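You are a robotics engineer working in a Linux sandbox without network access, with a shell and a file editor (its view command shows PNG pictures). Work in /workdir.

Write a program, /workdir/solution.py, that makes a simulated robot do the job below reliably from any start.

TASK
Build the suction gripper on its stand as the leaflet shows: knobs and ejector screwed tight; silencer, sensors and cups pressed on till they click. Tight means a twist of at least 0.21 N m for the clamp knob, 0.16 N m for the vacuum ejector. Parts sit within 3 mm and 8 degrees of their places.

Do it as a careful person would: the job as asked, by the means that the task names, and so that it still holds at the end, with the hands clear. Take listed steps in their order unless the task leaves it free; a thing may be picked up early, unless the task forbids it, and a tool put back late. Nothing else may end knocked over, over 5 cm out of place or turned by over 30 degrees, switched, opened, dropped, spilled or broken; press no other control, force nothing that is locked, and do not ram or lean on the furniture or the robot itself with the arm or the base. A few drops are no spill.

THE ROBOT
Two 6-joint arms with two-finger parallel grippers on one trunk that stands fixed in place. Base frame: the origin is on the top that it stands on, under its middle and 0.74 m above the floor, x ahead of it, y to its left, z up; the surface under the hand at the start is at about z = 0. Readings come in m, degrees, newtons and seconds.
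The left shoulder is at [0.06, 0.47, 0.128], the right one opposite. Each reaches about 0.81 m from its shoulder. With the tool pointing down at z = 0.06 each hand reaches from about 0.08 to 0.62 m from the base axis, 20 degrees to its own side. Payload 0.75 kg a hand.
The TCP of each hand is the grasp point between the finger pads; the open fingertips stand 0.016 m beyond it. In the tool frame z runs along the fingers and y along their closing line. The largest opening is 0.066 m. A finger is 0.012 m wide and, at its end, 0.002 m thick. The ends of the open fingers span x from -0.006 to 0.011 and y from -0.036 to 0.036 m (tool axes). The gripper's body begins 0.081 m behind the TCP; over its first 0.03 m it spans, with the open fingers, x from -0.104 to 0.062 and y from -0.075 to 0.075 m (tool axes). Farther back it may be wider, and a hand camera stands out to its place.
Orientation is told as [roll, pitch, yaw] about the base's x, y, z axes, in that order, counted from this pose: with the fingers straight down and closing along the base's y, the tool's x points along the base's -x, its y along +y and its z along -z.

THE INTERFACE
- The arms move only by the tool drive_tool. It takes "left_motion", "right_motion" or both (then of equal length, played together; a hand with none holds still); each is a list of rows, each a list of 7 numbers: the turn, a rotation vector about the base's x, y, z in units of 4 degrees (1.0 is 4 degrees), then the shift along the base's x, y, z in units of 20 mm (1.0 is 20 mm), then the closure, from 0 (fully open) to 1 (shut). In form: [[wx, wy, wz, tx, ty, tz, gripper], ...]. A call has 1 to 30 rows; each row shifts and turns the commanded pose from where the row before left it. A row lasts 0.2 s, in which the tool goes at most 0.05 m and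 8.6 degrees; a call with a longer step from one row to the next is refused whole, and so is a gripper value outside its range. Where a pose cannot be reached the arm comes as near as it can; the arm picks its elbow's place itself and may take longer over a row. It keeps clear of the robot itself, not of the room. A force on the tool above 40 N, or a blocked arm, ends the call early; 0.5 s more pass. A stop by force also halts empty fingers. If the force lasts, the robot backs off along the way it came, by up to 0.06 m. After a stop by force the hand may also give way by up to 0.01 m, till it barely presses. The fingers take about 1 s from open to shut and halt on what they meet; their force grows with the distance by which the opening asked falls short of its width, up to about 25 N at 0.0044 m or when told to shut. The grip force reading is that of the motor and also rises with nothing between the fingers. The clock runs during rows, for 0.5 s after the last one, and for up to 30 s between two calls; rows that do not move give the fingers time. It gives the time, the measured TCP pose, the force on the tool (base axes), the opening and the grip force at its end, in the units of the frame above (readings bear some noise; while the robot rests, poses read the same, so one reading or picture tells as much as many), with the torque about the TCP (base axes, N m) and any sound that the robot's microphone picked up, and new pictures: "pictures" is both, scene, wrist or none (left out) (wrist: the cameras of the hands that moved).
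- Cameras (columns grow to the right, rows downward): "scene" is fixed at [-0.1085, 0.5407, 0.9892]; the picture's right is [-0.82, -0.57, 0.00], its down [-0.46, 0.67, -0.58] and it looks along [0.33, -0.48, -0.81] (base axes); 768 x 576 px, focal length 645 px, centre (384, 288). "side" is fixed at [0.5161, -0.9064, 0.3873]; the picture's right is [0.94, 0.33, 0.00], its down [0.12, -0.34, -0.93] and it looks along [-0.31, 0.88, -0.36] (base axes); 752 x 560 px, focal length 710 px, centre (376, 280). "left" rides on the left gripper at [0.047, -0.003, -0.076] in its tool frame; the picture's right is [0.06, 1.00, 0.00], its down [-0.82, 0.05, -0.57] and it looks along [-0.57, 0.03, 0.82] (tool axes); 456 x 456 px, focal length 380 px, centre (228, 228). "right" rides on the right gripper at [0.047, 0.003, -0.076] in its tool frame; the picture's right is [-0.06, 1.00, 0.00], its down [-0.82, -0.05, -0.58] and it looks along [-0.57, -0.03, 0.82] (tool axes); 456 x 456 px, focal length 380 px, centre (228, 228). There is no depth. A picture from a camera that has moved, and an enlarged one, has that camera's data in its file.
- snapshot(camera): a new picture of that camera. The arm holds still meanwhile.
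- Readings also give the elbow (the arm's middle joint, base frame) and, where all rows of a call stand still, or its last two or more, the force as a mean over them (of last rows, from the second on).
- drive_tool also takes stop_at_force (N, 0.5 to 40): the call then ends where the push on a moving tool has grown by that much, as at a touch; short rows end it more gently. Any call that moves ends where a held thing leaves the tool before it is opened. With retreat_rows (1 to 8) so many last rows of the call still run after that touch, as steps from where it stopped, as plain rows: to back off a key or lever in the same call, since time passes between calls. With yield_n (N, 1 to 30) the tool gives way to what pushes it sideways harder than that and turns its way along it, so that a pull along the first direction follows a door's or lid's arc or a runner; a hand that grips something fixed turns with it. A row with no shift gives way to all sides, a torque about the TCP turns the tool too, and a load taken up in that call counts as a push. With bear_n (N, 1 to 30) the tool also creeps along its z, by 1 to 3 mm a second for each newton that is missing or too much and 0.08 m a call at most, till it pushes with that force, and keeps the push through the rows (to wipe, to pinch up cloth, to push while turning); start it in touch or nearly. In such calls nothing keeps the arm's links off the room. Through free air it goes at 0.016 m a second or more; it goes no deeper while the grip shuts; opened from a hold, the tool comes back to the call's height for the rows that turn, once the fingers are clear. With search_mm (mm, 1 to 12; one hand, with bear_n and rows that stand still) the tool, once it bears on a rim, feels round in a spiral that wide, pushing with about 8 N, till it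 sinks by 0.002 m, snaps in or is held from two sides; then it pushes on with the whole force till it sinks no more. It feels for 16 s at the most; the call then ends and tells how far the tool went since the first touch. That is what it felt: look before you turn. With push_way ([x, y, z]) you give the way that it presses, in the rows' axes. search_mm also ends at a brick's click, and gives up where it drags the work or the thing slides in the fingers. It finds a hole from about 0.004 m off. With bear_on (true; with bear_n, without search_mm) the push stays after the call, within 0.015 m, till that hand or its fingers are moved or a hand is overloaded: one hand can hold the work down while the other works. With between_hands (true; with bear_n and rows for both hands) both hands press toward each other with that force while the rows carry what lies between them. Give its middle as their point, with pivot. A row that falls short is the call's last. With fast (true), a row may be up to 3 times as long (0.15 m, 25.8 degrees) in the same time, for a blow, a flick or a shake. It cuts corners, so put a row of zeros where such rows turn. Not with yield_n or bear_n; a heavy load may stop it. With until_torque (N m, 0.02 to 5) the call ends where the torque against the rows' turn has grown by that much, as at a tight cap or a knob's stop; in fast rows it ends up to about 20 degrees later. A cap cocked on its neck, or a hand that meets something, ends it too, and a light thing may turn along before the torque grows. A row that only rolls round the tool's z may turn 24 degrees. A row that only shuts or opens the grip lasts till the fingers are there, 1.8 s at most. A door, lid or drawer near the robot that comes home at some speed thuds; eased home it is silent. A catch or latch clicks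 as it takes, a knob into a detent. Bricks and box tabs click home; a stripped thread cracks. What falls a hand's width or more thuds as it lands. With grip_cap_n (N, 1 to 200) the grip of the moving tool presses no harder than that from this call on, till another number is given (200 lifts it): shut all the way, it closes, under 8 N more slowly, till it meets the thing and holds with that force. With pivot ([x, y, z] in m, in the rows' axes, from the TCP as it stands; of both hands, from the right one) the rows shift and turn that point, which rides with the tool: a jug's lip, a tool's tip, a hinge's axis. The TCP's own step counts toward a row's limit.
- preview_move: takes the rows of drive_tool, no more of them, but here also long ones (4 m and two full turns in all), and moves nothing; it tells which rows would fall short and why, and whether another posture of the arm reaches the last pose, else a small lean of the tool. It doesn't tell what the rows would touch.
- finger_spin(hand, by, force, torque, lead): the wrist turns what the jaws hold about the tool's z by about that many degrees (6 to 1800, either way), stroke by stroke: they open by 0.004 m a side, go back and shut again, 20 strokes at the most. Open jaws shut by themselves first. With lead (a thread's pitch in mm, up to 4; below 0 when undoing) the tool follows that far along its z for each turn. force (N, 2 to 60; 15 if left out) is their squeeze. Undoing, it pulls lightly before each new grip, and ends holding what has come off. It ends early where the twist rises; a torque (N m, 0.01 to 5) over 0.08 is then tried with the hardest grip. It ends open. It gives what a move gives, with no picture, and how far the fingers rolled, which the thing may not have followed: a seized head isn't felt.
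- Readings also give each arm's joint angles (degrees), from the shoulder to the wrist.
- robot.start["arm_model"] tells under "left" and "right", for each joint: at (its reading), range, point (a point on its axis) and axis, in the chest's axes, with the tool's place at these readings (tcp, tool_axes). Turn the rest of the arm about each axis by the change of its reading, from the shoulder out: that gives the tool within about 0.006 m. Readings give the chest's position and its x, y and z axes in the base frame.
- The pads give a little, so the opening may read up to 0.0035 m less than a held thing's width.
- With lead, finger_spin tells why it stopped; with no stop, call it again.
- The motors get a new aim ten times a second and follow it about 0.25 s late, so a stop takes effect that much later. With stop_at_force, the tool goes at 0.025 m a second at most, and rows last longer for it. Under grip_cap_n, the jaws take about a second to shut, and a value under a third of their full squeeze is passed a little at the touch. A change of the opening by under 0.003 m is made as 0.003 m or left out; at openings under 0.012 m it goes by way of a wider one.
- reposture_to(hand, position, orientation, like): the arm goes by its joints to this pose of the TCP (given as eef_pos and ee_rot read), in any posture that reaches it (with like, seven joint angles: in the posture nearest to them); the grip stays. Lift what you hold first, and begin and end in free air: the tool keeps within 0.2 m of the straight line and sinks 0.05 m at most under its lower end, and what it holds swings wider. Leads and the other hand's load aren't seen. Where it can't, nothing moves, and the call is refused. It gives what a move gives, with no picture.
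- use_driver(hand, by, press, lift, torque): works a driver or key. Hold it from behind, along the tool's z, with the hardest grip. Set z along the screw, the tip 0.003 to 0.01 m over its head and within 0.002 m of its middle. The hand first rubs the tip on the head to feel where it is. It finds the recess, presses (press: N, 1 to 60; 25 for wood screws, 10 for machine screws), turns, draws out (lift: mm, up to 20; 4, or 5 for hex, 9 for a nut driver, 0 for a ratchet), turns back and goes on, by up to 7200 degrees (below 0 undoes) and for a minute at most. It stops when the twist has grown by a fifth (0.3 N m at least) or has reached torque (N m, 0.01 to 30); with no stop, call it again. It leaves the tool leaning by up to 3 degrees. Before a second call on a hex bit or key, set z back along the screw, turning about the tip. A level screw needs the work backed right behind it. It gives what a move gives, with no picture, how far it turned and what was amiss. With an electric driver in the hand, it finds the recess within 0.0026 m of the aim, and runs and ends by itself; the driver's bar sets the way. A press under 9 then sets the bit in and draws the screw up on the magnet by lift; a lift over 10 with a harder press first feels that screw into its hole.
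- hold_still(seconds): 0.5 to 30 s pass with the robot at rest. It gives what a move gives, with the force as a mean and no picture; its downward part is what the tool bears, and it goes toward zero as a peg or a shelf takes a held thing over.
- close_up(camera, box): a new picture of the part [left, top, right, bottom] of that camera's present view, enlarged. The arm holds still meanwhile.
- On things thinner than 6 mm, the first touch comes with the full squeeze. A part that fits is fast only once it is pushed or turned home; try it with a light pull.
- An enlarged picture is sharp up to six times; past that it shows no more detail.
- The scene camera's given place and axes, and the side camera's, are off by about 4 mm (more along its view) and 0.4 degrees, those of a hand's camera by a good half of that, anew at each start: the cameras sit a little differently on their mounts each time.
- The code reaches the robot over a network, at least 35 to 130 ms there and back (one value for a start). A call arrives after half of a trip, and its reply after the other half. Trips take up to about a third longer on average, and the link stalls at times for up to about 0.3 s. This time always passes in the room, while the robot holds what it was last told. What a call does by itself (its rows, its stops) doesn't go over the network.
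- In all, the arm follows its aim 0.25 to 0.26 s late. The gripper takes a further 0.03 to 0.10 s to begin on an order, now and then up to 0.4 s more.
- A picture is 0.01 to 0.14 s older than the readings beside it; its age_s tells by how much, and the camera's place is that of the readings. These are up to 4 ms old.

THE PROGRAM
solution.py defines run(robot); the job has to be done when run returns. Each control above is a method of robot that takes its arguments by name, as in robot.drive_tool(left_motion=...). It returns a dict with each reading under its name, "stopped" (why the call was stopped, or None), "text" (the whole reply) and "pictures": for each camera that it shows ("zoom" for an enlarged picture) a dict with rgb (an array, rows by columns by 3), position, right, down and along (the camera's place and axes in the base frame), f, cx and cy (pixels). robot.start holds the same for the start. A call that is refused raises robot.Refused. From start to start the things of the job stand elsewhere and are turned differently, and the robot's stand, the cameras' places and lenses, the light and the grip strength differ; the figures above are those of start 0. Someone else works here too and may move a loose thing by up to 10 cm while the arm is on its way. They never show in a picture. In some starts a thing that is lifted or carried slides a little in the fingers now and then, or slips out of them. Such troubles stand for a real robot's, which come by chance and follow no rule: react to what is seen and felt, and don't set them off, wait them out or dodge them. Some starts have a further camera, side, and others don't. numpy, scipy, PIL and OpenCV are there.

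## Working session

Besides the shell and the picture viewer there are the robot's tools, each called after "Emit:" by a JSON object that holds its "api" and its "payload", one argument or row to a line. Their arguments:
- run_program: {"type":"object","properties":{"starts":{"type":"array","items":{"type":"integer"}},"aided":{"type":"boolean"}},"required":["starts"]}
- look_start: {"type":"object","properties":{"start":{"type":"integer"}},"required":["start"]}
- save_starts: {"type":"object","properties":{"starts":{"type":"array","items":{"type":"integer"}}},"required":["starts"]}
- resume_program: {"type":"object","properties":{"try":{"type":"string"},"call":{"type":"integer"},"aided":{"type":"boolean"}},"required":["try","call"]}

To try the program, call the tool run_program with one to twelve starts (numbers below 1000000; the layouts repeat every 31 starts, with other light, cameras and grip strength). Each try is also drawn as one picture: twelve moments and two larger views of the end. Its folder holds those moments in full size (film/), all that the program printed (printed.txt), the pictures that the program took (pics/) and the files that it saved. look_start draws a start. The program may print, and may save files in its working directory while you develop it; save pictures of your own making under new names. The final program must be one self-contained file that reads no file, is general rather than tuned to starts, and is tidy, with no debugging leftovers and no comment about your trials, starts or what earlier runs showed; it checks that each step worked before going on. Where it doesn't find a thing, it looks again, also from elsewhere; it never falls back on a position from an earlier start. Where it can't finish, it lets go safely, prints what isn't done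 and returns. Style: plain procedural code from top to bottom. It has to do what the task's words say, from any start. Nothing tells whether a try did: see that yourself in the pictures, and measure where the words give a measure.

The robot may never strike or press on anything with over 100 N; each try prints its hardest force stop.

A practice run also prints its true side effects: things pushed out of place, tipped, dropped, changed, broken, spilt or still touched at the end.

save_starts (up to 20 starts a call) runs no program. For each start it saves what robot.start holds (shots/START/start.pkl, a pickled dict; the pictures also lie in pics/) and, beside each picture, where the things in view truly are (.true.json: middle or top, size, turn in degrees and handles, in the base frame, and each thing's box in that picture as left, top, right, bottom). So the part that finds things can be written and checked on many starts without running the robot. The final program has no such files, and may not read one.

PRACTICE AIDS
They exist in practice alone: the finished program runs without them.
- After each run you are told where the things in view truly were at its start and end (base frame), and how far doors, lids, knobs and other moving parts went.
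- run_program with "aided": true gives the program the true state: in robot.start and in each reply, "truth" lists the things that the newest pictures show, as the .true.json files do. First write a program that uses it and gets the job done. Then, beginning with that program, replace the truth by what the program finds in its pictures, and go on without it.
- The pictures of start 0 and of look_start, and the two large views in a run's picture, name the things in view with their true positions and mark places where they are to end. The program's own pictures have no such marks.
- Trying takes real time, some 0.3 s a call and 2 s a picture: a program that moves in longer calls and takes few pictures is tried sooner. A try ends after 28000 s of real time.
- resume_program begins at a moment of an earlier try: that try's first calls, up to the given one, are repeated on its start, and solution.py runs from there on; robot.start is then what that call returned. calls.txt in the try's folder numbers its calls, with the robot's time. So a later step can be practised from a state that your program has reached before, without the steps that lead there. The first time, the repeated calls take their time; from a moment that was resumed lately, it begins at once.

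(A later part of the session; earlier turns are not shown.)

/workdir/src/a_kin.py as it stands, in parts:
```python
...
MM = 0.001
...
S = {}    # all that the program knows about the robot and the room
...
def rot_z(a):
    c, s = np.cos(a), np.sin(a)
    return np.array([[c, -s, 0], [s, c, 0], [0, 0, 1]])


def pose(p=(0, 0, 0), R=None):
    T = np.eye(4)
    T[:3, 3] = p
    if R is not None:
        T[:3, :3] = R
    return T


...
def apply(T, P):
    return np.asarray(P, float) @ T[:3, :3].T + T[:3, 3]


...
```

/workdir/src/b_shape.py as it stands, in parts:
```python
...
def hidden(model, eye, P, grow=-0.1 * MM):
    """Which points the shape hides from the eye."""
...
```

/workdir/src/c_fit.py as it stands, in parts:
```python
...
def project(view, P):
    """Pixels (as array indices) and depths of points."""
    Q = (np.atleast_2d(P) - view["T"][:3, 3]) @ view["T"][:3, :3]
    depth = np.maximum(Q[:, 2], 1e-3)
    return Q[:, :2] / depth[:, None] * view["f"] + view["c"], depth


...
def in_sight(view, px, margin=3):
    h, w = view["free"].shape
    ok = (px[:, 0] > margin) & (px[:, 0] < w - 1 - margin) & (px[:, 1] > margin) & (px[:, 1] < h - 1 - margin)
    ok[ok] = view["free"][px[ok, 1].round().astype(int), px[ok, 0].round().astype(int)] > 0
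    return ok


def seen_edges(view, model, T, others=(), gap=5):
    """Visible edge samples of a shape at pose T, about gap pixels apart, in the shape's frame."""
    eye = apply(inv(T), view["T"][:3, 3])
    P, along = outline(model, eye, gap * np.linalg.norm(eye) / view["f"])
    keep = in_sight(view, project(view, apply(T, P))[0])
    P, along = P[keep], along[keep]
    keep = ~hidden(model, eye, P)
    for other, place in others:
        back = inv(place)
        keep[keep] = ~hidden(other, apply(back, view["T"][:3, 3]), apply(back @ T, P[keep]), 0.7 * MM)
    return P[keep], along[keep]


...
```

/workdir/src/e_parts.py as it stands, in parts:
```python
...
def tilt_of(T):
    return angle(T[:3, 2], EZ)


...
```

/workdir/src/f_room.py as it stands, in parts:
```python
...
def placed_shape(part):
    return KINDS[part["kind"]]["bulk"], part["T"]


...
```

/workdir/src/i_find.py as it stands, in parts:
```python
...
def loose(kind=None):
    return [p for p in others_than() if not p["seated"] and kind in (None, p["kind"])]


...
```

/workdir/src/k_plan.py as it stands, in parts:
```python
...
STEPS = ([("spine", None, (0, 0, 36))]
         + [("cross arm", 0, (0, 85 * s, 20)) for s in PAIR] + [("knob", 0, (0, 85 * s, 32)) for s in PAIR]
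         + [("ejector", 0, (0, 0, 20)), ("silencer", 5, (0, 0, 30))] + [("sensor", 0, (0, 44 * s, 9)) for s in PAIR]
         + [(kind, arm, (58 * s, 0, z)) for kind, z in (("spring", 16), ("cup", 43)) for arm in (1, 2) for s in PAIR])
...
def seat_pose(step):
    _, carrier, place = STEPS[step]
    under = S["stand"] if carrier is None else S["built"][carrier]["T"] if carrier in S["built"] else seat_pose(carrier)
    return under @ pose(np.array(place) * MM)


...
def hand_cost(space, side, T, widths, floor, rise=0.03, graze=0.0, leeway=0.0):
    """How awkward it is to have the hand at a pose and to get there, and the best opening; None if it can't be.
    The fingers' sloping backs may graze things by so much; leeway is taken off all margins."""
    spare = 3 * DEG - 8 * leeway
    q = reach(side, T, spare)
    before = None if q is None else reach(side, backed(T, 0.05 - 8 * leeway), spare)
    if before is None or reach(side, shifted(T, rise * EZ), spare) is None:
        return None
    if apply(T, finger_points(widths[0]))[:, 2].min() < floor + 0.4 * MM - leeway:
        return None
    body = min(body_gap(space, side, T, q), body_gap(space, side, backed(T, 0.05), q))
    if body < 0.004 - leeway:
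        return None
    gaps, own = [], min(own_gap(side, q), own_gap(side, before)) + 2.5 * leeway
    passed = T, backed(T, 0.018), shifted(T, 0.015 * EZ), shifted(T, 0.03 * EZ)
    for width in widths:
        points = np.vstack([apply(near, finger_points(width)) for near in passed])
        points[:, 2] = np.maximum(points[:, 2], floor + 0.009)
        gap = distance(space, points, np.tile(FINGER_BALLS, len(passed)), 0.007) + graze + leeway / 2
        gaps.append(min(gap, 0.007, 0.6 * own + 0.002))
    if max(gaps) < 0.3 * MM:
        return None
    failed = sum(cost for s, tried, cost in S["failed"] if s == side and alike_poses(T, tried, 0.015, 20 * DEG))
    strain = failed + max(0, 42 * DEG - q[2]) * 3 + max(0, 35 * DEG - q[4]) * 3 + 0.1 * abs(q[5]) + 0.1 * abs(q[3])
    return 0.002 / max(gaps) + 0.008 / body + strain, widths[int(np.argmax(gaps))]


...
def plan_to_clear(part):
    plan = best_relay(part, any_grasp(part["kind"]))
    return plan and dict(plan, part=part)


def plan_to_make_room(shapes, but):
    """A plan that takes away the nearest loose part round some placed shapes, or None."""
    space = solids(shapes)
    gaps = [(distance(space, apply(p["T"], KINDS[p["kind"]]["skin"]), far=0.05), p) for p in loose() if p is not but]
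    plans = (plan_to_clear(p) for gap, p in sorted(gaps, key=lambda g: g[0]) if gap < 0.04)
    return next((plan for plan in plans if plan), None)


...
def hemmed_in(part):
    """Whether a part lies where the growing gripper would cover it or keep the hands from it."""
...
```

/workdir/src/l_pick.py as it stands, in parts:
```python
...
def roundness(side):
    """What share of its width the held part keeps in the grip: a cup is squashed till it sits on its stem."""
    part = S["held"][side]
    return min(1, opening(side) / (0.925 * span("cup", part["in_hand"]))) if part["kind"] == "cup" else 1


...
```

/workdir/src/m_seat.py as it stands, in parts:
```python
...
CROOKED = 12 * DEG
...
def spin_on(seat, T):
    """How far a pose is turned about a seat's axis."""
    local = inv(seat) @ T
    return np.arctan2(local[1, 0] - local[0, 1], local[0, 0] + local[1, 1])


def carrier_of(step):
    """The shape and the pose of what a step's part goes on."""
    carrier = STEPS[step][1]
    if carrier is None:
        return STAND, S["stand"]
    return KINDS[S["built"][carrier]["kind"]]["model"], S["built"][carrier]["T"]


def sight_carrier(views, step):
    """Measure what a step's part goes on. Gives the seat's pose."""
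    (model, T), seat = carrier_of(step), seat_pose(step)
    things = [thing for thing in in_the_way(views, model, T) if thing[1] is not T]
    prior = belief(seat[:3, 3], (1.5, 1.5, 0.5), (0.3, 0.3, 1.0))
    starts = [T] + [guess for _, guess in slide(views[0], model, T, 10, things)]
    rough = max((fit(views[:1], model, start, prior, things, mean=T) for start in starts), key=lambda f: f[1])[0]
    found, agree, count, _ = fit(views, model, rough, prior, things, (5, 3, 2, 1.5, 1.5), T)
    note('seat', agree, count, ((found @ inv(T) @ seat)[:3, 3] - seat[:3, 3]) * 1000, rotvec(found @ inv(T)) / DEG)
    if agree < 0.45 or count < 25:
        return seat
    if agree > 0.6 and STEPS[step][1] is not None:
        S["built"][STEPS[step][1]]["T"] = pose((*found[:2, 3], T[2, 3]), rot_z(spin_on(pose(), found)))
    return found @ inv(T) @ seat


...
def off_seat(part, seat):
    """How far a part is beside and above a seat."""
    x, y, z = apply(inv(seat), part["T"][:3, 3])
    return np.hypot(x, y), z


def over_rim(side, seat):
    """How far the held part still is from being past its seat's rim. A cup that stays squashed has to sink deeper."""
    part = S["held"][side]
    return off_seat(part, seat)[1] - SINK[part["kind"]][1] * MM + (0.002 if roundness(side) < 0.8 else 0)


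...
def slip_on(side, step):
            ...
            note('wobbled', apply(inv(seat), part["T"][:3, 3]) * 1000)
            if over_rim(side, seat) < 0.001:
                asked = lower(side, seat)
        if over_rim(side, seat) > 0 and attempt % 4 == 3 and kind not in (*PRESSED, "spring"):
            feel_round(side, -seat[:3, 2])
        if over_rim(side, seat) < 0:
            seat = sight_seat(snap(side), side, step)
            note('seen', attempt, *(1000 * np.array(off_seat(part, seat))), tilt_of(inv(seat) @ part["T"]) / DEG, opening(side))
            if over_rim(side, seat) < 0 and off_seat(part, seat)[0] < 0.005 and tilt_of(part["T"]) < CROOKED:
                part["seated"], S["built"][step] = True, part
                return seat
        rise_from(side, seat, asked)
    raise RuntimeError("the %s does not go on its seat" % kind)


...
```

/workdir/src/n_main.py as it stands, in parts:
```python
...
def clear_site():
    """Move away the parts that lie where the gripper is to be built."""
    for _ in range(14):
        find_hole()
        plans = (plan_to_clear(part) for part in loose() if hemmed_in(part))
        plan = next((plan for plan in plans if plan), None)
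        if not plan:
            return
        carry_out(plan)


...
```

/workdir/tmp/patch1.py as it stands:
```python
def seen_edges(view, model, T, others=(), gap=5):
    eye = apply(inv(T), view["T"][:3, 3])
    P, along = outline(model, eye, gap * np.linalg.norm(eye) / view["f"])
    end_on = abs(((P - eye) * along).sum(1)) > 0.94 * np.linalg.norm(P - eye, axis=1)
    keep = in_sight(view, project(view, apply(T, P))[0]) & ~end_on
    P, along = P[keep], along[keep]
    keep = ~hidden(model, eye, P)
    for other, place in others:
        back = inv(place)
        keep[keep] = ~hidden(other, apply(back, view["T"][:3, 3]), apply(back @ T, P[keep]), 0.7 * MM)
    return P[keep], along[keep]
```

```bash
cd /workdir; python3 - <<'E'
import re
def sub(f,a,b):
    s=open(f).read(); assert s.count(a)==1,(f,a,s.count(a)); open(f,'w').write(s.replace(a,b))
sub('src/c_fit.py','''    keep = in_sight(view, project(view, apply(T, P))[0])
    P, along = P[keep], along[keep]
    keep = ~hidden(model, eye, P)''','''    end_on = abs(((P - eye) * along).sum(1)) > 0.94 * np.linalg.norm(P - eye, axis=1)
    keep = in_sight(view, project(view, apply(T, P))[0]) & ~end_on
    P, along = P[keep], along[keep]
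    keep = ~hidden(model, eye, P)''')
sub('src/k_plan.py','0.008 / body + strain','0.008 / max(body, MM) + strain')
open('src/k_plan.py','a').write('''

def plan_for_site():
    """A plan that frees the place where the gripper is to be built, with smaller margins if need be; or None."""
    S["leeway"] = 0.0
    parts = [part for part in loose() if hemmed_in(part)]
    for S["leeway"] in (0.0, 1.5 * MM, 3 * MM):
        for part in parts:
            plan = plan_to_clear(part)
            if plan:
                return plan
    S["leeway"] = 0.0
    plans = (plan_to_make_room([placed_shape(part)], part) for part in parts)
    return next((plan for plan in plans if plan), None)
''')
sub('src/n_main.py','''        plans = (plan_to_clear(part) for part in loose() if hemmed_in(part))
        plan = next((plan for plan in plans if plan), None)
''','''        plan = plan_for_site()
''')
E
cat dev/plan1.py dev/planall.sh; cat src/g_move.py
```

```text
from det1 import *
import sys,re
STANDS=pickle.load(open('tmp/stands.pkl','rb')) if os.path.exists('tmp/stands.pkl') else {}
def fixtures_by_truth(k,start):
    best=None
    for cam in ('scene','side'):
        if cam not in start['pictures']: continue
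        p=start['pictures'][cam]; T=camera_pose(p); th=json.load(open('shots/%d/pics/000_%s.true.json'%(k,cam)))['things']; th=[t for t in th if t.get('box') and 'arm' not in t['name'] and 'spine' not in t['name']]
        P=np.array([t['centre'] for t in th]); U=np.array([[(t['box'][0]+t['box'][2])/2-.5,(t['box'][1]+t['box'][3])/2-.5] for t in th]); v=view_of(p,T)
        from scipy.optimize import least_squares
        r=least_squares(lambda x:np.r_[(project(dict(v,T=nudged(T,T[:3,3],x)),P)[0]-U).ravel(),x[:3]/.005,x[3:]/.007],np.zeros(6),loss='soft_l1',x_scale=.005); v['T']=nudged(T,T[:3,3],r.x)
        for c in ((.29,.0),(.29,.08)):
            f=max(level_search(v,STAND,c,.16),key=lambda f:f[1])
            if best is None or f[1]>best[1]: best=f
    find_fixtures(); T=best[0]; print(k,'stand',(T[:2,3]*1000).round(),'was',(S['x'][:2]*1000).round(),round(best[1],2),file=sys.stderr)
    S['x'][:3]=T[0,3],T[1,3],rotvec(T)[2]
def setup(k):
    start=pickle.load(open('shots/%d/start.pkl'%k,'rb'))
    class R: pass
    r=R(); r.start=start; r.snapshot=lambda camera:dict(pictures=start['pictures'],stopped=None)
    S.clear(); begin(r); S['built']={}
    if k not in STANDS:
        fixtures_by_truth(k,start); STANDS[k]=(S['x'].copy(),S['leaflet']); pickle.dump(STANDS,open('tmp/stands.pkl','wb'))
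    S['x'],S['leaflet']=STANDS[k]; S.update(calibrated(S['x']))
    S['at']={s:tool_pose(SHOULDER[s]+[0.27,0,0.14]) for s in SIDES}
    for t in truth_of(k):
        kind=NAMES[t['name']]; tilt=t['tilt']*DEG if t['tilt']>10 else 0
        yaw=(t['yaw']+(180 if t['tilt']>10 else 0)+(0 if kind!='spring' else 90))*DEG
        if kind=='cross arm' and t['size'][0]<t['size'][1] or kind=='spine' and t['size'][0]>t['size'][1]: yaw=(t['yaw']+90)*DEG
        S['parts'].append(dict(kind=kind,T=resting(kind,np.array(t['centre']),yaw,tilt),merit=1,seated=False))
    rng=np.random.default_rng(k)
    while True:
        p=np.r_[rng.uniform(.08,.5),rng.uniform(-.48,.1),0]; T=resting('silencer',p,rng.uniform(0,6.3),np.pi/2)
        if distance(room(),apply(T,KINDS['silencer']['skin'])+[0,0,.006])>.005 and distance(solids([placed_shape(q) for q in S['parts']]),apply(T,KINDS['silencer']['skin']))>.015: break
    S['parts'].append(dict(kind='silencer',T=T,merit=1,seated=False))
def show(p): return '%s%+d/%d%s(%.1f)'%(('END' if p['hold'][3] else 'SPARE' if p['hold'] in KINDS[p['part']['kind']]['spare'] else '')+p['side'][0],round(p['hold'][0]/DEG),p['hold'][2]*1000,'>%d,%d,t%d'%(*(p['spot'][:2,3]*100),tilt_of(p['spot'])/DEG) if 'spot' in p else '',p['cost'])
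if __name__=='__main__':
  for k in map(int,sys.argv[1:]):
    setup(k); t0=time.time(); out=[]; n=0
    for q in loose():
        if hemmed_in(q):
            p=plan_to_clear(q); out.append('clear-%s:%s'%(q['kind'][:3],show(p) if p else 'FAIL%s'%(((middle(q)-S['stand'][:3,3])*1000).astype(int).tolist(),int(tilt_of(q['T'])/DEG)).__repr__())); n+=1
            if p: q['T']=p['spot']
    for step in range(len(STEPS)):
        out.append(STEPS[step][0][:3]+':')
        for _ in range(4):
            for S['leeway'] in (0,.0015,.003):
                p=plan_for(step)
                if p: break
                out.append('LEEWAY')
            if not p: out.append('FAIL%s'%[((middle(q)*1000).astype(int).tolist(),int(tilt_of(q['T'])/DEG)) for q in loose(STEPS[step][0])]); S['built'][step]=dict(kind=STEPS[step][0],T=seat_pose(step),seated=True); S['parts'].append(S['built'][step]); break
            out.append(show(p)); n+=1
            if 'spot' in p: p['part']['T']=p['spot']
            else: p['part'].update(T=seat_pose(step),seated=True); S['built'][step]=p['part']; break
    print(k,(S['stand'][:2,3]*1000).astype(int),'%d moves %.0fs'%(n,time.time()-t0),' '.join(out),flush=True)
#!/bin/bash
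cd /workdir
(timeout 570 python3 dev/plan1.py $(seq 0 2 30) > tmp/p0.txt 2>&1 &  timeout 570 python3 dev/plan1.py $(seq 1 2 30) > tmp/p1.txt 2>&1; wait)
cat tmp/p0.txt tmp/p1.txt | sort -n | python3 -c "
import sys,re
for l in sys.stdin:
    print(l[:26].split(' clear')[0], [w for w in re.findall(r'[a-z-]+: ?(?:\S+>\S+ )*(?:FAIL[^:]*|LEEWAY[^:]*|(?:END|SPARE)\S+)',l)], 'max cost',max(map(float,re.findall(r'\((\d+\.\d)\)',l)),default=0))
"

# ---------------------------------------------------------------- moving the arms

OPEN = 0.066
SLACK = np.array([0.12, 0.68, 0.33, 0.08, 0.14, 0.16]) * DEG    # how far each joint trails its command, by friction
STIFFNESS = np.array([43, 265, 227, 10.4, 37, 10.4])    # of each joint, in N m a radian
AFTER_STOP = np.array([0, 0.8, 0.8, 0, 0, 0])    # how a stop leaves the joints led, as a share of their slack


def call(name, **arguments):
    try:
        reply = getattr(S["robot"], name)(**arguments)
    except S["robot"].Refused as refusal:
        raise RuntimeError("the robot refused: %s" % refusal)
    S["snaps"] += "snap" in str(reply.get("heard"))
    if "left_eef_pos" in reply:
        S["reply"] = reply
        for side in SIDES:
            q = read_angles(side, read_pose(reply, side))
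            S["q"][side] = S["q"][side] if q is None else q
        update_hands()
    return reply


def update_hands():
    S["at"] = {side: forward(side, S["q"][side] + S["offsets"][side]) for side in SIDES}
    for side, part in S["held"].items():
        if part:
            part["T"] = S["at"][side] @ part["in_hand"]


def opening(side):
    return S["reply"][side + "_grip_width"]


def row(A, B, side):
    return [float(v) for v in (*rotvec(B[:3, :3] @ A[:3, :3].T) / (4 * DEG), *(B[:3, 3] - A[:3, 3]) / 0.02,
                               S["closure"][side])]


def rows_to(A, B, side):
    n = int(max(np.linalg.norm(B[:3, 3] - A[:3, 3]) / 0.049, np.linalg.norm(rotvec(B @ inv(A))) / (8.5 * DEG))) + 1
    return [row(between(A, B, i / n), between(A, B, (i + 1) / n), side) for i in range(n)]


def command(q, lead):
    """The pose to ask for, so that the soft joints come to rest at these readings."""
    T = arm_pose(q)
    swung = rot_z(q[0]) @ rot_y(q[1] + q[2])
    droop = [np.cross(axis, T[:3, 2])[2] for axis in (swung[:, 1], swung[:, 2], swung @ rot_z(q[3])[:, 1])]
    fore = np.sin(q[1] + q[2])
    sag = [0, 0.4 * droop[0] - 1.22 * np.sin(q[1] + CRANK) - 0.36 * fore, -0.39 * fore, 0.43 * droop[1],
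           0.38 * droop[2], 0]
    return arm_pose(q + np.array(sag) * DEG + SLACK * lead)


def last_command(side):
    q = S["q"][side]
    return command(q + 0.3 * np.clip(S["aim"][side] - q, -0.3 * DEG, 0.3 * DEG), S["lead"][side])


def drive(side, rows, **options):
    """Play rows on one arm. Raises an error if the hand loses what it holds."""
    reply = call("drive_tool", **{side + "_motion": rows}, **options)
    if not reply["stopped"] and "out of reach" in reply["text"]:
        reply["stopped"] = "out of reach"
    if reply["stopped"]:
        S["lead"][side], S["aim"][side] = AFTER_STOP, S["q"][side]
    part = S["held"][side]
    if part and S["closure"][side] == 1 and opening(side) < 0.4 * span(part["kind"], part["in_hand"]):
        S["held"][side] = None
        lose(part)
        raise RuntimeError("the %s slipped out of the hand" % part["kind"])
    return reply


def follow(side, path, rest=0, **options):
    """Drive along true joint angles, leading each joint by what its friction takes."""
    begin, lead = S["q"][side], S["lead"][side]
    rows, before, aim = [], begin, last_command(side)
    for q in path:
        q = q - S["offsets"][side]
        lead = np.clip(lead + (q - before) / (0.25 * DEG + 0.3 * SLACK), -1, 1)
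        ahead = command(q, lead)
        rows += rows_to(aim, ahead, side)
        before, aim = q, ahead
    rows += [row(aim, aim, side)] * rest
    S["aim"][side] = before
    pictures = options.pop("pictures", None)
    while rows:
        now, rows = (rows, []) if len(rows) <= 30 else (rows[:26], rows[26:])
        wanted = {"pictures": pictures} if pictures and not rows else {}
        reply = drive(side, now, **options, **wanted)
        if reply["stopped"]:
            raise RuntimeError("the %s arm was stopped: %s" % (side, reply["stopped"]))
    stuck = abs(S["q"][side] - begin) < 0.08 * DEG
    S["lead"][side] = np.where(stuck, np.clip(lead + (before - S["q"][side]) / SLACK, -1, 1), lead)
    return reply


def eased(n):
    s = np.arange(1, n + 1) / n
    return 0.6 * s + 0.2 * (1 - np.cos(np.pi * s))


def swing(side, q0, q1):
    """An even path in joint space."""
    samples = [forward(side, q0 + s * (q1 - q0)) for s in np.linspace(0, 1, 5)]
    n = max(max(np.linalg.norm(b[:3, 3] - a[:3, 3]) / 0.036, np.linalg.norm(rotvec(b @ inv(a))) / (6.5 * DEG))
            for a, b in zip(samples, samples[1:]))
    return [q0 + s * (q1 - q0) for s in eased(int(4 * n) + 1)]


def line(side, A, B, pace=0.02):
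    """Joint angles along a straight line."""
    n = int(max(np.linalg.norm(B[:3, 3] - A[:3, 3]) / pace, np.linalg.norm(rotvec(B @ inv(A))) / (5 * DEG))) + 1
    path = [inverse(side, between(A, B, s)) for s in (0, *eased(n))]
    if any(q is None for q in path) or abs(np.diff(path, axis=0)).max() > 0.6:
        raise RuntimeError("a straight move is out of reach")
    return path[1:]


def straight(side, T, pace=0.02, **options):
    return follow(side, line(side, S["at"][side], T, pace), **options)


def way_up(side, height):
    """A path that raises the hand: straight up, or by the shoulder where the arm cannot do that."""
    goal, q = shifted(S["at"][side], height * EZ), S["q"][side] + S["offsets"][side]
    if reach(side, goal, 0) is not None and reach(side, S["at"][side], 0) is not None:
        return line(side, S["at"][side], goal, 0.012)
    return swing(side, q, q - [0, height / 0.5, 0, 0, 0, 0])


def miss(side, T, point=(0.004, 0, 0.016)):
    return apply(T, point) - apply(S["at"][side], point)


def settle(side, T, within=0.5 * MM, point=(0.004, 0, 0.016), tries=4):
    """Correct the hand's pose in small steps till a point of it is in place."""
    for _ in range(tries):
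        if np.linalg.norm(miss(side, T, point)) < within and np.linalg.norm(rotvec(T @ inv(S["at"][side]))) < 0.7 * DEG:
            return
        straight(side, T, 0.004)


def arm_gap(space, side, q, width, floor=0.0):
    """The least gap of an arm and what it holds to the room and to a level over the table."""
    T, held = forward(side, q), S["held"][side]
    gap = min(body_gap(space, side, T, q), finger_gap(space, T, width), T[2, 3] - 0.016 - floor, own_gap(side, q) + 0.012)
    if held:
        points = apply(T @ held["in_hand"], KINDS[held["kind"]]["skin"])
        gap = min(gap, distance(space, points), points[:, 2].min() - floor, distance(OWN_ZONES, points) + 0.012)
    return gap


def is_clear(space, side, path, width, ends, margin):
    """Whether a path keeps a margin to everything, which may shrink towards its ends: (place, gap there).
    Away from them the hand also has to pass over parts that nobody has seen."""
    gap = ends[0][1]
    for before, after in zip(path, path[1:]):
        for share in (1 / 3, 2 / 3, 1) if gap < 0.018 else (1,):
            q = before + share * (after - before)
            p = forward(side, q)[:3, 3]
            floor = min(0.042, *(np.linalg.norm((p - end)[:2]) for end, _ in ends))
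            wanted = min(margin, *(had - 0.25 * abs(had) - 0.001 + 0.1 * np.linalg.norm(p - end) for end, had in ends))
            gap = arm_gap(space, side, q, width, floor)
            if gap < wanted:
                return False
    return True


def raised(side, q, height, most=0.57):
    """The same wrist angles with the wrist at least so high, drawn in as far as that needs."""
    T = forward(side, q)
    out = (T[:3, 3] - HAND * T[:3, 2] - SHOULDER[side])
    rise = max(height - T[2, 3], 0)
    radius = np.hypot(*out[:2])
    inward = radius - np.clip(radius, 0.22, min(most, np.sqrt(max(0.585 ** 2 - (out[2] + rise) ** 2, 0.05))))
    up = inverse(side, shifted(T, rise * EZ - inward * unit(out * [1, 1, 0])))
    if up is None:
        return q
    up[3:] = np.where(abs(up[3:] - q[3:]) > 1, q[3:], up[3:])
    return np.clip(up, Q_LOW + S["offsets"][side] + 2 * DEG, Q_HIGH + S["offsets"][side] - 2 * DEG)


def route(side, goal, space):
    """The lowest way through free air to some joint angles."""
    here = S["q"][side] + S["offsets"][side]
    width = max(opening(side), OPEN * (1 - S["closure"][side]))
    ends = [(forward(side, q)[:3, 3], arm_gap(space, side, q, width)) for q in (here, goal)]
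    ways = [[]]
    for most in (0.57, 0.45, 0.33):
        for height in (0.11, 0.15, 0.19, 0.24):
            a, b = raised(side, here, height, most), raised(side, goal, height, most)
            ways += [[a], [b], [a, b], [a, np.r_[a[:3], b[3:]], b], [a, np.r_[b[:3], a[3:]], b]]
    back = reach(side, backed(S["at"][side], 0.045), 0)
    ways += [[back] + vias for vias in ways if back is not None and ends[0][1] < 0.012]
    for margin in (0.018, 0.009, 0.004) if ends[1][1] > 0 else ():
        for vias in ways:
            stops = [here] + vias + [goal]
            path = [q for a, b in zip(stops, stops[1:]) if abs(a - b).max() > 1e-6 for q in swing(side, a, b)] or [goal]
            if is_clear(space, side, [here] + path, width, ends, margin):
                return path
    raise RuntimeError("there is no clear way for the %s arm" % side)


def travel(side, T, **options):
    park(other_side(side))
    S["busy"], goal = side, inverse(side, T)
    if goal is None:
        raise RuntimeError("a place is out of the %s arm's reach" % side)
    return follow(side, route(side, goal, room()), **options)


def set_opening(side, width):
    S["closure"][side] = float(np.clip(1 - width / OPEN, 0, 1))


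def grip(side, width):
    """Open or shut the fingers. First the joints are eased to the middle of their slack, so that they won't creep."""
    ease = row(last_command(side), command(S["q"][side], np.zeros(6)), side)
    S["lead"][side], S["aim"][side] = np.zeros(6), S["q"][side]
    set_opening(side, width)
    drive(side, [ease, row(pose(), pose(), side)])


def roll(side, by, step=23 * DEG, **options):
    """Turn the hand about its own axis. Gives the angle turned and whether the turn was stopped."""
    begin, n = S["q"][side][5], int(abs(by) / step) + 1
    one = row(pose(), pose(R=turn(command(S["q"][side], S["lead"][side])[:3, 2] * by / n)), side)
    stopped = drive(side, [one] * n, **options)["stopped"]
    S["aim"][side] = S["q"][side]
    return S["q"][side][5] - begin, bool(stopped)


def bearing(side):
    """How hard the hand pushes down, the joints' friction included."""
    return S["reply"].get(side + "_mean force", S["reply"][side + "_force"])[2]


def twist(side):
    """How hard the hand twists about its own axis."""
    return -np.array(S["reply"][side + "_wrist_torque"]) @ arm_pose(S["q"][side])[:3, 2]


def feel_round(side, way):
    """Bear lightly along a true direction and feel round in a small spiral till the held part sinks."""
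    q = inverse(side, shifted(S["at"][side], 0.004 * way))
    if q is not None:
        told_way = unit(arm_pose(q - S["offsets"][side])[:3, 3] - arm_pose(S["q"][side])[:3, 3])
        drive(side, [row(pose(), pose(), side)] * 2, bear_n=6, search_mm=3, push_way=told_way.tolist())
        S["lead"][side], S["aim"][side] = AFTER_STOP, S["q"][side]


def wobble(side, point):
    """Rock the hand all round about a point of it, so that a part that is caught on a rim walks into place."""
    rest = command(S["aim"][side], S["lead"][side])
    as_told = rest[:3, :3] @ S["at"][side][:3, :3].T
    leans = [3.5 * DEG * min(1, k / 3) * as_told @ rot_z(k * np.pi / 5)[:, 0] for k in range(24)]
    poses = [nudged(rest, apply(rest, point), np.r_[0, 0, 0, lean]) for lean in leans] + [rest] * 2
    drive(side, [row(a, b, side) for a, b in zip(poses, poses[1:])])
    S["lead"][side] = np.clip(S["lead"][side] + (S["aim"][side] - S["q"][side]) / SLACK, -1, 1)


def press(side, point, way, forces):
    """Press a point of the hand ever harder along a true direction till something snaps, then ease off.
    Each joint is led by what its share of the force bends it, so the push stays straight."""
    q, snaps, begin = S["q"][side], S["snaps"], apply(S["at"][side], point)
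    levers = np.array([apply(forward(side, q + S["offsets"][side] + 1e-6 * e), point) - begin for e in np.eye(6)]) / 1e-6
    slack = arm_angles(command(q, np.zeros(6)))
    asked = command(S["aim"][side], S["lead"][side])
    for force in (*forces, 0):
        if force and (S["snaps"] > snaps or bearing(side) > 35 or np.linalg.norm(apply(S["at"][side], point) - begin) > 0.008):
            continue
        ahead = arm_pose(slack + levers @ way * force / STIFFNESS)
        rows = [row(between(asked, ahead, i / 3), between(asked, ahead, (i + 1) / 3), side) for i in range(3)]
        stopped = drive(side, rows + [row(ahead, ahead, side)] * 3)["stopped"]
        note('press', force, np.array(S["reply"].get(side + "_mean force", [0])), (apply(S["at"][side], point) - begin) * 1000, S["snaps"] - snaps)
        if stopped:
            return
        asked = ahead
    S["lead"][side], S["aim"][side] = np.zeros(6), q


def tool_pose(p, yaw=0.0, tilt=0.0):
    """Fingers down, then leant so that the camera's side comes down, then turned about the vertical."""
    return pose(p, rot_z(yaw) @ rot_y(-tilt) @ DOWN)


def backed(T, far):
    return shifted(T, -far * T[:3, 2])


def park(side):
    T = tool_pose(PARKED[side])
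    if np.linalg.norm(S["at"][side][:3, 3] - T[:3, 3]) > 0.04:
        S["busy"] = side
        follow(side, route(side, inverse(side, T), room()))
```

```bash
cd /workdir; python3 - <<'E'
def sub(f,a,b):
    s=open(f).read(); assert s.count(a)==1,(f,a,s.count(a)); open(f,'w').write(s.replace(a,b))
sub('src/m_seat.py','''    if agree > 0.6 and STEPS[step][1] is not None:
        S["built"][STEPS[step][1]]["T"] = pose((*found[:2, 3], T[2, 3]), rot_z(spin_on(pose(), found)))
''','''    if agree > 0.6 and carrier is not None:
        own_seat = seat_pose(carrier)[:2, 3]
        place = np.clip(found[:2, 3], own_seat - 2.5 * MM, own_seat + 2.5 * MM)
        S["built"][carrier]["T"] = pose((*place, T[2, 3]), rot_z(spin_on(pose(), found)))
''')
sub('src/m_seat.py','''    (model, T), seat = carrier_of(step), seat_pose(step)
    things''','''    (model, T), seat, carrier = carrier_of(step), seat_pose(step), STEPS[step][1]
    things''')
sub('src/m_seat.py','''            if over_rim(side, seat) < 0 and off_seat(part, seat)[0] < 0.005 and tilt_of(part["T"]) < CROOKED:
''','''            centred = off_seat(part, seat)[0] < 0.005 and tilt_of(part["T"]) < CROOKED
            if centred and over_rim(side, seat) < 0 and (roundness(side) >= 0.8 or attempt > 4):
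''')
E
cat src/a_kin.py src/b_shape.py src/d_models.py src/e_parts.py
```

```text
import time
import numpy as np
import cv2
from scipy.spatial.transform import Rotation

DEG = np.pi / 180
MM = 0.001
EX, EY, EZ = np.eye(3)
SIDES = ("left", "right")
PAIR = (1, -1)

S = {}    # all that the program knows about the robot and the room


# ---------------------------------------------------------------- poses (4 x 4 matrices, metres)

def unit(v):
    return v / max(np.linalg.norm(v), 1e-12)


def turn(rotvec):
    return cv2.Rodrigues(np.asarray(rotvec, float))[0]


def rotvec(R):
    return Rotation.from_matrix(R[:3, :3]).as_rotvec()


def rot_y(a):
    c, s = np.cos(a), np.sin(a)
    return np.array([[c, 0, s], [0, 1, 0], [-s, 0, c]])


def rot_z(a):
    c, s = np.cos(a), np.sin(a)
    return np.array([[c, -s, 0], [s, c, 0], [0, 0, 1]])


def pose(p=(0, 0, 0), R=None):
    T = np.eye(4)
    T[:3, 3] = p
    if R is not None:
        T[:3, :3] = R
    return T


def inv(T):
    return np.linalg.inv(T)


def apply(T, P):
    return np.asarray(P, float) @ T[:3, :3].T + T[:3, 3]


def shifted(T, d):
    return pose(T[:3, 3] + d, T[:3, :3])


def wrap(a):
    return (a + np.pi) % (2 * np.pi) - np.pi


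def angle(a, b):
    return float(np.arccos(np.clip(unit(a) @ unit(b), -1, 1)))


def alike_poses(A, B, shift, swing):
    return np.linalg.norm(A[:3, 3] - B[:3, 3]) < shift and np.trace(A[:3, :3].T @ B[:3, :3]) > 1 + 2 * np.cos(swing)


def between(A, B, s):
    return pose(A[:3, 3] + s * (B[:3, 3] - A[:3, 3]), turn(s * rotvec(B[:3, :3] @ A[:3, :3].T)) @ A[:3, :3])


DOWN = np.diag([-1.0, 1.0, -1.0])

# ---------------------------------------------------------------- arm kinematics

SHOULDER = {"left": np.array([0.06, 0.47, 0.128]), "right": np.array([0.06, -0.47, 0.128])}
UPPER, FORE, HAND, CRANK = 0.30594, 0.3, 0.1998, np.arctan(0.2)
Q_LOW = np.array([-175, -104, 2, -175, -105, -175]) * DEG
Q_HIGH = np.array([175, 70, 167, 175, 126, 175]) * DEG


def arm_points(q):
    """Elbow and wrist centre, from the shoulder."""
    out = np.array([np.cos(q[0]), np.sin(q[0]), 0])
    elbow = UPPER * (np.sin(q[1] + CRANK) * out + np.cos(q[1] + CRANK) * EZ)
    return elbow, elbow + FORE * (np.sin(q[1] + q[2]) * out + np.cos(q[1] + q[2]) * EZ)


def arm_pose(q):
    R = rot_z(q[0]) @ rot_y(q[1] + q[2]) @ rot_z(q[3]) @ rot_y(q[4]) @ rot_z(q[5])
    return pose(arm_points(q)[1] + HAND * R[:, 2], R)


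def arm_angles(T):
    """Joint angles for a tool pose given from the shoulder (elbow up, wrist bent down), or None beyond reach."""
    w = T[:3, 3] - HAND * T[:3, 2]
    r, d = np.hypot(w[0], w[1]), np.linalg.norm(w)
    if not 0.05 < d < UPPER + FORE + 0.002:
        return None
    upper = np.arctan2(r, w[2]) - np.arccos(min(1.0, (UPPER ** 2 + d * d - FORE ** 2) / (2 * UPPER * d)))
    fore = np.arctan2(r - UPPER * np.sin(upper), w[2] - UPPER * np.cos(upper))
    waist = np.arctan2(w[1], w[0])
    W = (rot_z(waist) @ rot_y(fore)).T @ T[:3, :3]
    return np.array([waist, upper - CRANK, fore - upper + CRANK, np.arctan2(W[1, 2], W[0, 2]),
                     np.arccos(np.clip(W[2, 2], -1, 1)), np.arctan2(W[2, 1], -W[2, 0])])


def forward(side, q):
    """The true tool pose at true joint angles."""
    return S["base"][side] @ arm_pose(q)


def inverse(side, T):
    return arm_angles(inv(S["base"][side]) @ T)


def read_pose(reply, side):
    R = Rotation.from_euler("xyz", reply[side + "_ee_rot"], degrees=True).as_matrix()
    return pose(reply[side + "_eef_pos"], R @ DOWN)


def read_angles(side, T):
    """The motors' angles behind a tool pose as the robot tells it."""
    return arm_angles(shifted(T, -SHOULDER[side]))

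# ---------------------------------------------------------------- shapes (given in mm)

CIRCLE = np.c_[np.cos(np.arange(16) * np.pi / 8), np.sin(np.arange(16) * np.pi / 8), np.zeros(16)]


def lathe(colour, profile, x=0, y=0):
    """A turned body: (z, radius) corners from the bottom up."""
    out = [("ring", x, y, z, r) for z, r in profile if r > 0]
    return out + [("cone", x, y, a[0], b[0], a[1], b[1], colour)
                  for a, b in zip(profile, profile[1:]) if b[0] > a[0]]


def rod(colour, z0, z1, r, x=0, y=0):
    return lathe(colour, [(z0, r), (z1, r)], x, y)


def loop(corners):
    return [("line", *a, *b) for a, b in zip(corners, corners[1:] + corners[:1])]


def star(z, r, swell=1.04):
    """A closed line with six lobes round the axis."""
    return loop([((r + swell * np.cos(6 * a)) * np.cos(a), (r + swell * np.cos(6 * a)) * np.sin(a), z)
                 for a in np.arange(0, 360, 10) * DEG])


def oblong(z, hx, hy, x=0, y=0):
    return loop([(x - hx, y - hy, z), (x + hx, y - hy, z), (x + hx, y + hy, z), (x - hx, y + hy, z)])


def block(colour, z0, z1, hx, hy, x=0, y=0):
    posts = [("line", x + a, y + b, z0, x + a, y + b, z1) for a in (-hx, hx) for b in (-hy, hy)]
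    return [("box", x, y, z0, z1, hx, hy, colour)] + oblong(z0, hx, hy, x, y) + oblong(z1, hx, hy, x, y) + posts


def shape(items):
    model = {}
    for kind, n in (("cone", 6), ("box", 6), ("ring", 4), ("line", 6)):
        model[kind] = np.array([i[1:n + 1] for i in items if i[0] == kind], float).reshape(-1, n) * MM
    model["colour"] = [i[7] for kind in ("cone", "box") for i in items if i[0] == kind]
    circle, square = CIRCLE[:, :2], np.sign(CIRCLE[:, :2] + 1e-3)
    model["hulls"] = np.array([np.vstack([np.c_[(x, y) + circle * r, np.full(16, z)] for z, r in ((z0, r0), (z1, r1))])
                               for x, y, z0, z1, r0, r1 in model["cone"]]
                              + [np.vstack([np.c_[(x, y) + square * (hx, hy), np.full(16, z)] for z in (z0, z1)])
                                 for x, y, z0, z1, hx, hy in model["box"]]).reshape(-1, 32, 3)
    corners = np.vstack([model["hulls"].reshape(-1, 3), model["line"].reshape(-1, 3)])
    model["middle"] = (corners.min(0) + corners.max(0)) / 2
    model["radius"] = np.linalg.norm(corners - model["middle"], axis=1).max()
    return model


def spread(lengths, step, least):
    """Sample evenly along several edges: each sample's edge and its fraction along it."""
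    n = np.clip(np.ceil(lengths / step - 0.013), least, 60).astype(int)
    edge = np.repeat(np.arange(len(n)), n)
    return edge, (np.arange(n.sum()) - np.repeat(np.cumsum(n) - n, n) + 0.5) / n[edge]


def outline(model, eye, step):
    """Points and tangents on all edges and contours of a shape, as seen from the eye."""
    x, y, z0, z1, r0, r1 = model["cone"].T
    dx, dy = eye[0] - x, eye[1] - y
    graze = (r0 + (r1 - r0) * (eye[2] - z0) / (z1 - z0)) / np.maximum(np.hypot(dx, dy), 1e-9)
    lines = [model["line"]]
    for sign in (1, -1):
        a = np.arctan2(dy, dx) + sign * np.arccos(np.clip(graze, -1, 1))
        c, s = np.cos(a), np.sin(a)
        lines.append(np.c_[x + r0 * c, y + r0 * s, z0, x + r1 * c, y + r1 * s, z1][abs(graze) < 0.98])
    lines = np.vstack(lines)
    span = lines[:, 3:] - lines[:, :3]
    e, s = spread(np.linalg.norm(span, axis=1), step, 1)
    ring, a = spread(2 * np.pi * model["ring"][:, 3], step, 8)
    ring, a = model["ring"][ring], 2 * np.pi * a
    P = np.vstack([lines[e, :3] + (0.04 + 0.92 * s)[:, None] * span[e],
                   ring[:, :3] + ring[:, 3:] * np.c_[np.cos(a), np.sin(a), 0 * a]])
    T = np.vstack([span[e], np.c_[-np.sin(a), np.cos(a), 0 * a]])
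    return P, T / np.linalg.norm(T, axis=1, keepdims=True)


def slab(origin, way, low, high):
    with np.errstate(divide="ignore", invalid="ignore"):
        a, b = (low - origin) / way, (high - origin) / way
    return np.minimum(a, b), np.maximum(a, b)


def hidden(model, eye, P, grow=-0.1 * MM):
    """Which points the shape hides from the eye."""
    D = (P - eye).astype(np.float32)
    dx, dy, dz = D[:, :1], D[:, 1:2], D[:, 2:] + np.float32(1e-9)
    out = np.zeros(len(P), bool)
    if len(model["cone"]):
        x, y, z0, z1, r0, r1 = (model["cone"] - [eye[0], eye[1], eye[2], eye[2], -grow, -grow]).T.astype(np.float32)
        t0, t1 = slab(0, dz, z0 - grow / 2, z1 + grow / 2)
        t0, t1 = np.maximum(t0, 0), np.minimum(t1, 1)
        k = (r1 - r0) / (z1 - z0)
        r, dr = r0 - k * z0, k * dz
        a = dx * dx + dy * dy - dr * dr
        nearest = np.clip((dx * x + dy * y + r * dr) / np.where(abs(a) < 1e-12, 1e-12, a), t0, t1)
        inside = [(t * dx - x) ** 2 + (t * dy - y) ** 2 < (r + t * dr) ** 2 for t in (t0, t1, nearest)]
        out |= ((t0 < t1) & (inside[0] | inside[1] | inside[2])).any(1)
    if len(model["box"]):
        x, y, z0, z1, hx, hy = (model["box"] + [0, 0, -grow, grow, grow, grow]).T
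        spans = slab(eye[0], dx, x - hx, x + hx), slab(eye[1], dy, y - hy, y + hy), slab(eye[2], dz, z0, z1)
        t0 = np.maximum(np.maximum(spans[0][0], spans[1][0]), np.maximum(spans[2][0], 0))
        out |= (t0 < np.minimum(np.minimum(spans[0][1], spans[1][1]), np.minimum(spans[2][1], 1))).any(1)
    return out


# ---------------------------------------------------------------- the fixtures, the parts and the hand (mm)

STAND = shape(
    block("grey", 0, 12, 79.1, 124.1) + rod("black", 12, 35.1, 30.9) + block("white", 11, 12.2, 6.6, 60, -68, 0)[:1] + oblong(12.2, 6.6, 60, -68, 0)
    + [i for s in PAIR for i in lathe("steel", [(35.1, 3.9), (44, 3.9), (46.1, 2.5)], 0, 21 * s)
       + block("black", 12, 35.8, 14.8, 9.8, 0, 85 * s)]
    + [i for s in PAIR for t in PAIR for i in rod("black", 12, 55.5, 6.8, 58 * t, 85 * s)
       + [("ring", 68 * t, 113 * s, 12.8, 4.5)]])
TRAY = shape(
    block("wood", 0, 14, 90, 120) + [("ring", 81 * t, 111 * s, 15, 4.5) for s in PAIR for t in PAIR]
    + [i for y in (-90, -30, 30, 90) for i in rod("steel", 14, 20, 2.7, -65, y) + rod("steel", 14, 22, 4.2, 0, y)]
    + rod("steel", 14, 19.3, 2.7, 65, 30) + rod("steel", 14, 20.4, 4, 65, 90)
    + [("ring", 65, y, 14, 5.75) for y in (-90, -30)])
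LEAFLET = shape(loop([(0, -209, 2), (0, 209, 2), (150.6, 209, 262.3), (150.6, -209, 262.3)]))
LEAFLET_BULK = [(shape(block("white", 0, 302, 6, 211, 5, 0)), pose(R=rot_y(30 * DEG))),
                (shape(block("white", 0, 12, 110, 211, 115, 0) + block("white", 0, 110, 60, 211, 135, 0)), pose())]
LEAFLET_PRINT = shape(block("white", 34, 302, 6, 211, 5, 0))    # the sheet without its blank lower margin
TRUNK = shape(rod("robot", 0, 45, 56) + rod("robot", 45, 110, 46) + rod("robot", 110, 800, 30, -8, 0)
              + [i for s in PAIR for i in rod("robot", 0, 12, 104, 60, 470 * s) + rod("robot", 12, 78, 56, 60, 470 * s)
                 + rod("robot", 78, 160, 42, 60, 470 * s) + block("robot", 0, 45, 80, 52, -60, 470 * s)])


def finger_edges(width):
    return shape([line for s in PAIR for y in [s * width / MM / 2] for line in (
        ("line", 9, y, 16, -1.4, y, 16), ("line", 9, y, 16, 17.4, y + 2.24 * s, -12),
        ("line", -1.4, y, 16, -10.4, y + 2.24 * s, -12))])


def finger_corners(width, s):
    corners = np.array([(9, 0, 16), (-1.4, 0, 16), (9, 2, 16), (23, 5, -36), (25, 5, -46), (25, 22, -46),
                        (19, 18, -24), (-27, 5, -40), (-27, 22, -40), (-20, 5, -75), (20, 5, -60), (20, 22, -60)])
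    return (corners * MM + [0, width / 2, 0]) * [1, s, 1]


def finger_cloud():
    """Points round one finger, y counted from its gripping face."""
    points = []
    for back in (0, 3, 6, 10, 14, 19, 25, 31, 37, 43, 49, 55, 61, 68, 78, 90):
        low, high = (-1.4 - 0.45 * back, 9 + 0.28 * back) if back < 60 else (-27, 27) if back < 70 else (-20, 20)
        inner, outer = 0.08 * min(back, 60), min(1.5 + 0.42 * back, 23)
        points += [(x, y, 16 - back) for x in np.linspace(low, high, max(4, int((high - low) / 7) + 2))
                   for y in np.linspace(inner, outer, int((outer - inner) / 6.5) + 2) if x in (low, high) or y in (inner, outer)]
    return np.array(points) * MM


FINGER = finger_cloud()
FINGER_BALLS = np.tile(np.clip(-0.06 * FINGER[:, 2], 0, 1.5 * MM), 2)    # radii that close the gaps between the points
PALM = np.array([(x, y, -92, 12) for x in (-8, 8) for y in range(-66, 67, 12)]
                + [(x, y, -101, 6) for x in (-30, 30) for y in range(-60, 61, 15)]
                + [(52, 0, -84, 14), (38, 0, -93, 8), (-8, 0, -130, 36), (-8, 0, -165, 36), (0, 0, -200, 40)]
                + [(x, y, z, 11) for x, z in ((-101, -112), (-109, -126), (-86, -122), (-72, -133), (-55, -142))
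                   for y in (-15, 0, 15)]) * MM


def spots(model, colour):
    """Points spread over those faces of a shape that have one colour."""
    points = []
    for hull, paint in zip(model["hulls"], model["colour"]):
        low, high = hull[:16:2], hull[16::2]
        if paint == colour:
            rings = 1 + int(min(high[0, 2] - low[0, 2], 0.025) / 0.005)
            points += [low + (k + 0.5) / rings * (high - low) for k in range(rings)]
            shares = (0.6, 0.85) if np.ptp(hull, axis=0).max() < 0.06 else np.linspace(0.15, 0.9, 8)
            points += [end.mean(0) + s * (end - end.mean(0))[k % 2::2] for end in (low, high) for k, s in enumerate(shares)]
    return np.unique(np.vstack(points).round(6), axis=0) if points else np.zeros((0, 3))


def holds(leans, heights, depths, swivel=0, aside=0):
    """Ways to hold a part: the fingers' lean against its axis, the height on the axis, the depth from the
    fingertips, the hand's swivel (90 degrees: by the end faces), and how far the axis is aside of the fingers."""
    return [(lean * DEG, height * MM, depth * MM, swivel * DEG, aside * MM)
            for lean in sorted({s * a for a in leans for s in PAIR}) for height in heights for depth in depths]


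def part_kind(items, count, colour, rests, width, entry, usual, spare=(), bulk=None, spins=None):
    """A kind of part. It stands on z = 0 as it is built in; rests are the tilts at which it can lie (degrees);
    entry is how far it goes onto its seat; the spare holds are for getting it out of a tight place;
    spins are the turns about its axis that leave it the same, if it is not round."""
    model = shape(items)
    bulk = shape(bulk) if bulk else model
    return {"model": model, "bulk": bulk, "skin": outline(bulk, np.ones(3), 6 * MM)[0], "count": count,
            "spots": {paint: spots(bulk, paint) for paint in (colour, "brass")}, "colour": colour,
            "rests": np.array(rests) * DEG, "width": width * MM, "entry": entry * MM, "spins": spins,
            "holds": usual, "spare": list(spare)}


KINDS = {
    "spine": part_kind(
        block("silver", 0, 20, 15, 108) + lathe("steel", [(20, 4.5), (31.3, 4.5), (32, 3.8)])
        + [i for s in PAIR for i in lathe("steel", [(20, 3.95), (45, 3.95), (46, 2.95)], 0, 85 * s)
           + [("ring", 0, 44 * s, 20, 5)] + block("silver", 20, 24.9, 15, 2.45, 0, 67.5 * s)
           + block("silver", 20, 24.9, 15, 2.45, 0, 102.5 * s)],
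        1, "silver", [0], 30, 10, holds((0, 15, 30), [12], (8, 5)),
        holds([45], [12], [5]) + holds((0, 15), [28], [5.5]) + holds([30], [28], [4.5]), spins=(np.pi / 2, -np.pi / 2)),
    "cross arm": part_kind(
        block("blue", 0, 12, 73, 13) + [("ring", 0, 0, 12, 4.45)]
        + [i for x in (-58, 58) for i in lathe("steel", [(16, 4.95), (41.9, 4.95), (43, 3.85)], x)
           + lathe("brass", [(43, 3.5), (49.7, 3.5), (51, 2.35)], x) + [("cone", x, 0, 12, 16, 8.2, 8.2, "steel")]],
        2, "blue", [0], 26, 26, holds([0], [10], [6]) + holds([15], [10], [4.7]) + holds([30], [10], [4]),
        [hold for s in PAIR for hold in holds((0, 15, 30, 45), [34], [5.5], aside=58 * s)], spins=(0, np.pi)),
    "knob": part_kind(
        rod("brass", 0, 9.5, 8.1) + star(9.5, 14) + star(18.5, 14) + star(20, 12.6)
        + [("ring", 0, 0, 20, 4.75), ("cone", 0, 0, 9.5, 18.5, 12.9, 12.9, "black")]
        + [("cone", 11.4 * np.cos(a), 11.4 * np.sin(a), 9.5, 18.5, 3.6, 3.6, "black") for a in np.arange(6) * np.pi / 3],
        2, "black", [0, 54, 90, 180], 29, 14,
        holds([0], [14], (7, 5)) + holds((25, 45), [14], (6, 4)) + holds([135], [13], [2.5]),
        holds([0], [16], [2.5]) + holds((70, 90, 110, 160), [14], [3]),
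        bulk=rod("brass", 0, 9.5, 8.1) + rod("black", 9.5, 20, 15)),
    "ejector": part_kind(
        lathe("red", [(0, 13.9), (14.4, 13.9), (29.3, 13.9), (30, 13.2)]) + [("ring", 0, 0, 0, 5.5)]
        + lathe("brass", [(30, 3.5), (37, 3.5), (38, 2.6)]),
        1, "red", [90, 0], 28, 12, holds([0], [20], (11, 6)) + holds((40, 45, 50, 90), [16], (8, 5)),
        holds((60, 90, 120), (7, 15, 23), [5]) + holds([90], [19], [8], 90)),
    "silencer": part_kind(
        lathe("white", [(0, 9), (22, 9), (24, 7)]) + [("ring", 0, 0, 0, 4.7)],
        1, "white", [90, 0, 180], 18, 8, holds((0, 20), [15], (8, 5)) + holds((45, 52, 60, 90, 135), [14], (5, 3.5)),
        holds((60, 90, 120), (5, 18), [4]) + holds([90], [12], [6], 90)),
    "sensor": part_kind(
        lathe("brass", [(0, 3.7), (1.3, 5), (11, 5)]) + rod("steel", 11, 41, 8)
        + lathe("orange", [(41, 8), (52, 8), (53, 7)])[1:],
        2, "orange", [90], 16, 11,
        holds((0, 20), [44], [9]) + holds((45, 52, 60), [41], (4.5, 3.5)) + holds((70, 90, 110), [30], [4.5]),
        holds((60, 90, 120), (16, 22, 38, 47), [4]) + holds([90], [26.5], [5], 90)),
    "spring": part_kind(
        rod("yellow", 1.5, 24.5, 8.45) + [("ring", 0, 0, z, 5.3) for z in (0.5, 25.5)],
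        4, "yellow", [0, 90], 17, 35, holds((0, 20, 35), [16], (9, 5)) + holds((45, 52, 60, 90), [14], (4.5, 3.5)),
        holds((0, 30), [21], [4]) + holds((60, 90, 120), (6, 20), [4]) + holds([90], [13], [6], 90),
        bulk=rod("yellow", 0, 26, 8.6)),
    "cup": part_kind(
        lathe("green", [(0, 8.7), (10, 9), (12, 15), (14, 16), (16.1, 14.3), (24, 17.5)]) + [("ring", 0, 0, 0, 4.6)],
        4, "green", [0, 59, 82, 150, 180], 34, 8,
        holds((0, 15, 30, 45, 60), [19], (9, 6)) + holds([90], [17], [2.5]) + holds((125, 140), [3.5], [4]),
        holds((0, 30, 60, 90, 120), [19], [4])),
}


def middle(part):
    return apply(part["T"], KINDS[part["kind"]]["model"]["middle"])


def tilt_of(T):
    return angle(T[:3, 2], EZ)


def level_at(p):
    """The height of what lies under a point: the stand's plate, the tray or the table."""
    for T, half, top in ((S["stand"], (0.08, 0.125), 0.012), (S["tray"], (0.09, 0.12), 0.014)):
        if (abs(apply(inv(T), p)[:2]) < half).all():
            return top
    return 0.0


def resting(kind, p, yaw, tilt):
    """The pose of a part that lies with its middle over a point."""
    R = rot_z(yaw) @ rot_y(tilt)
    centre = R @ KINDS[kind]["model"]["middle"]
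    return pose((p[0] - centre[0], p[1] - centre[1], level_at(p) - (KINDS[kind]["skin"] @ R[2]).min()), R)
```

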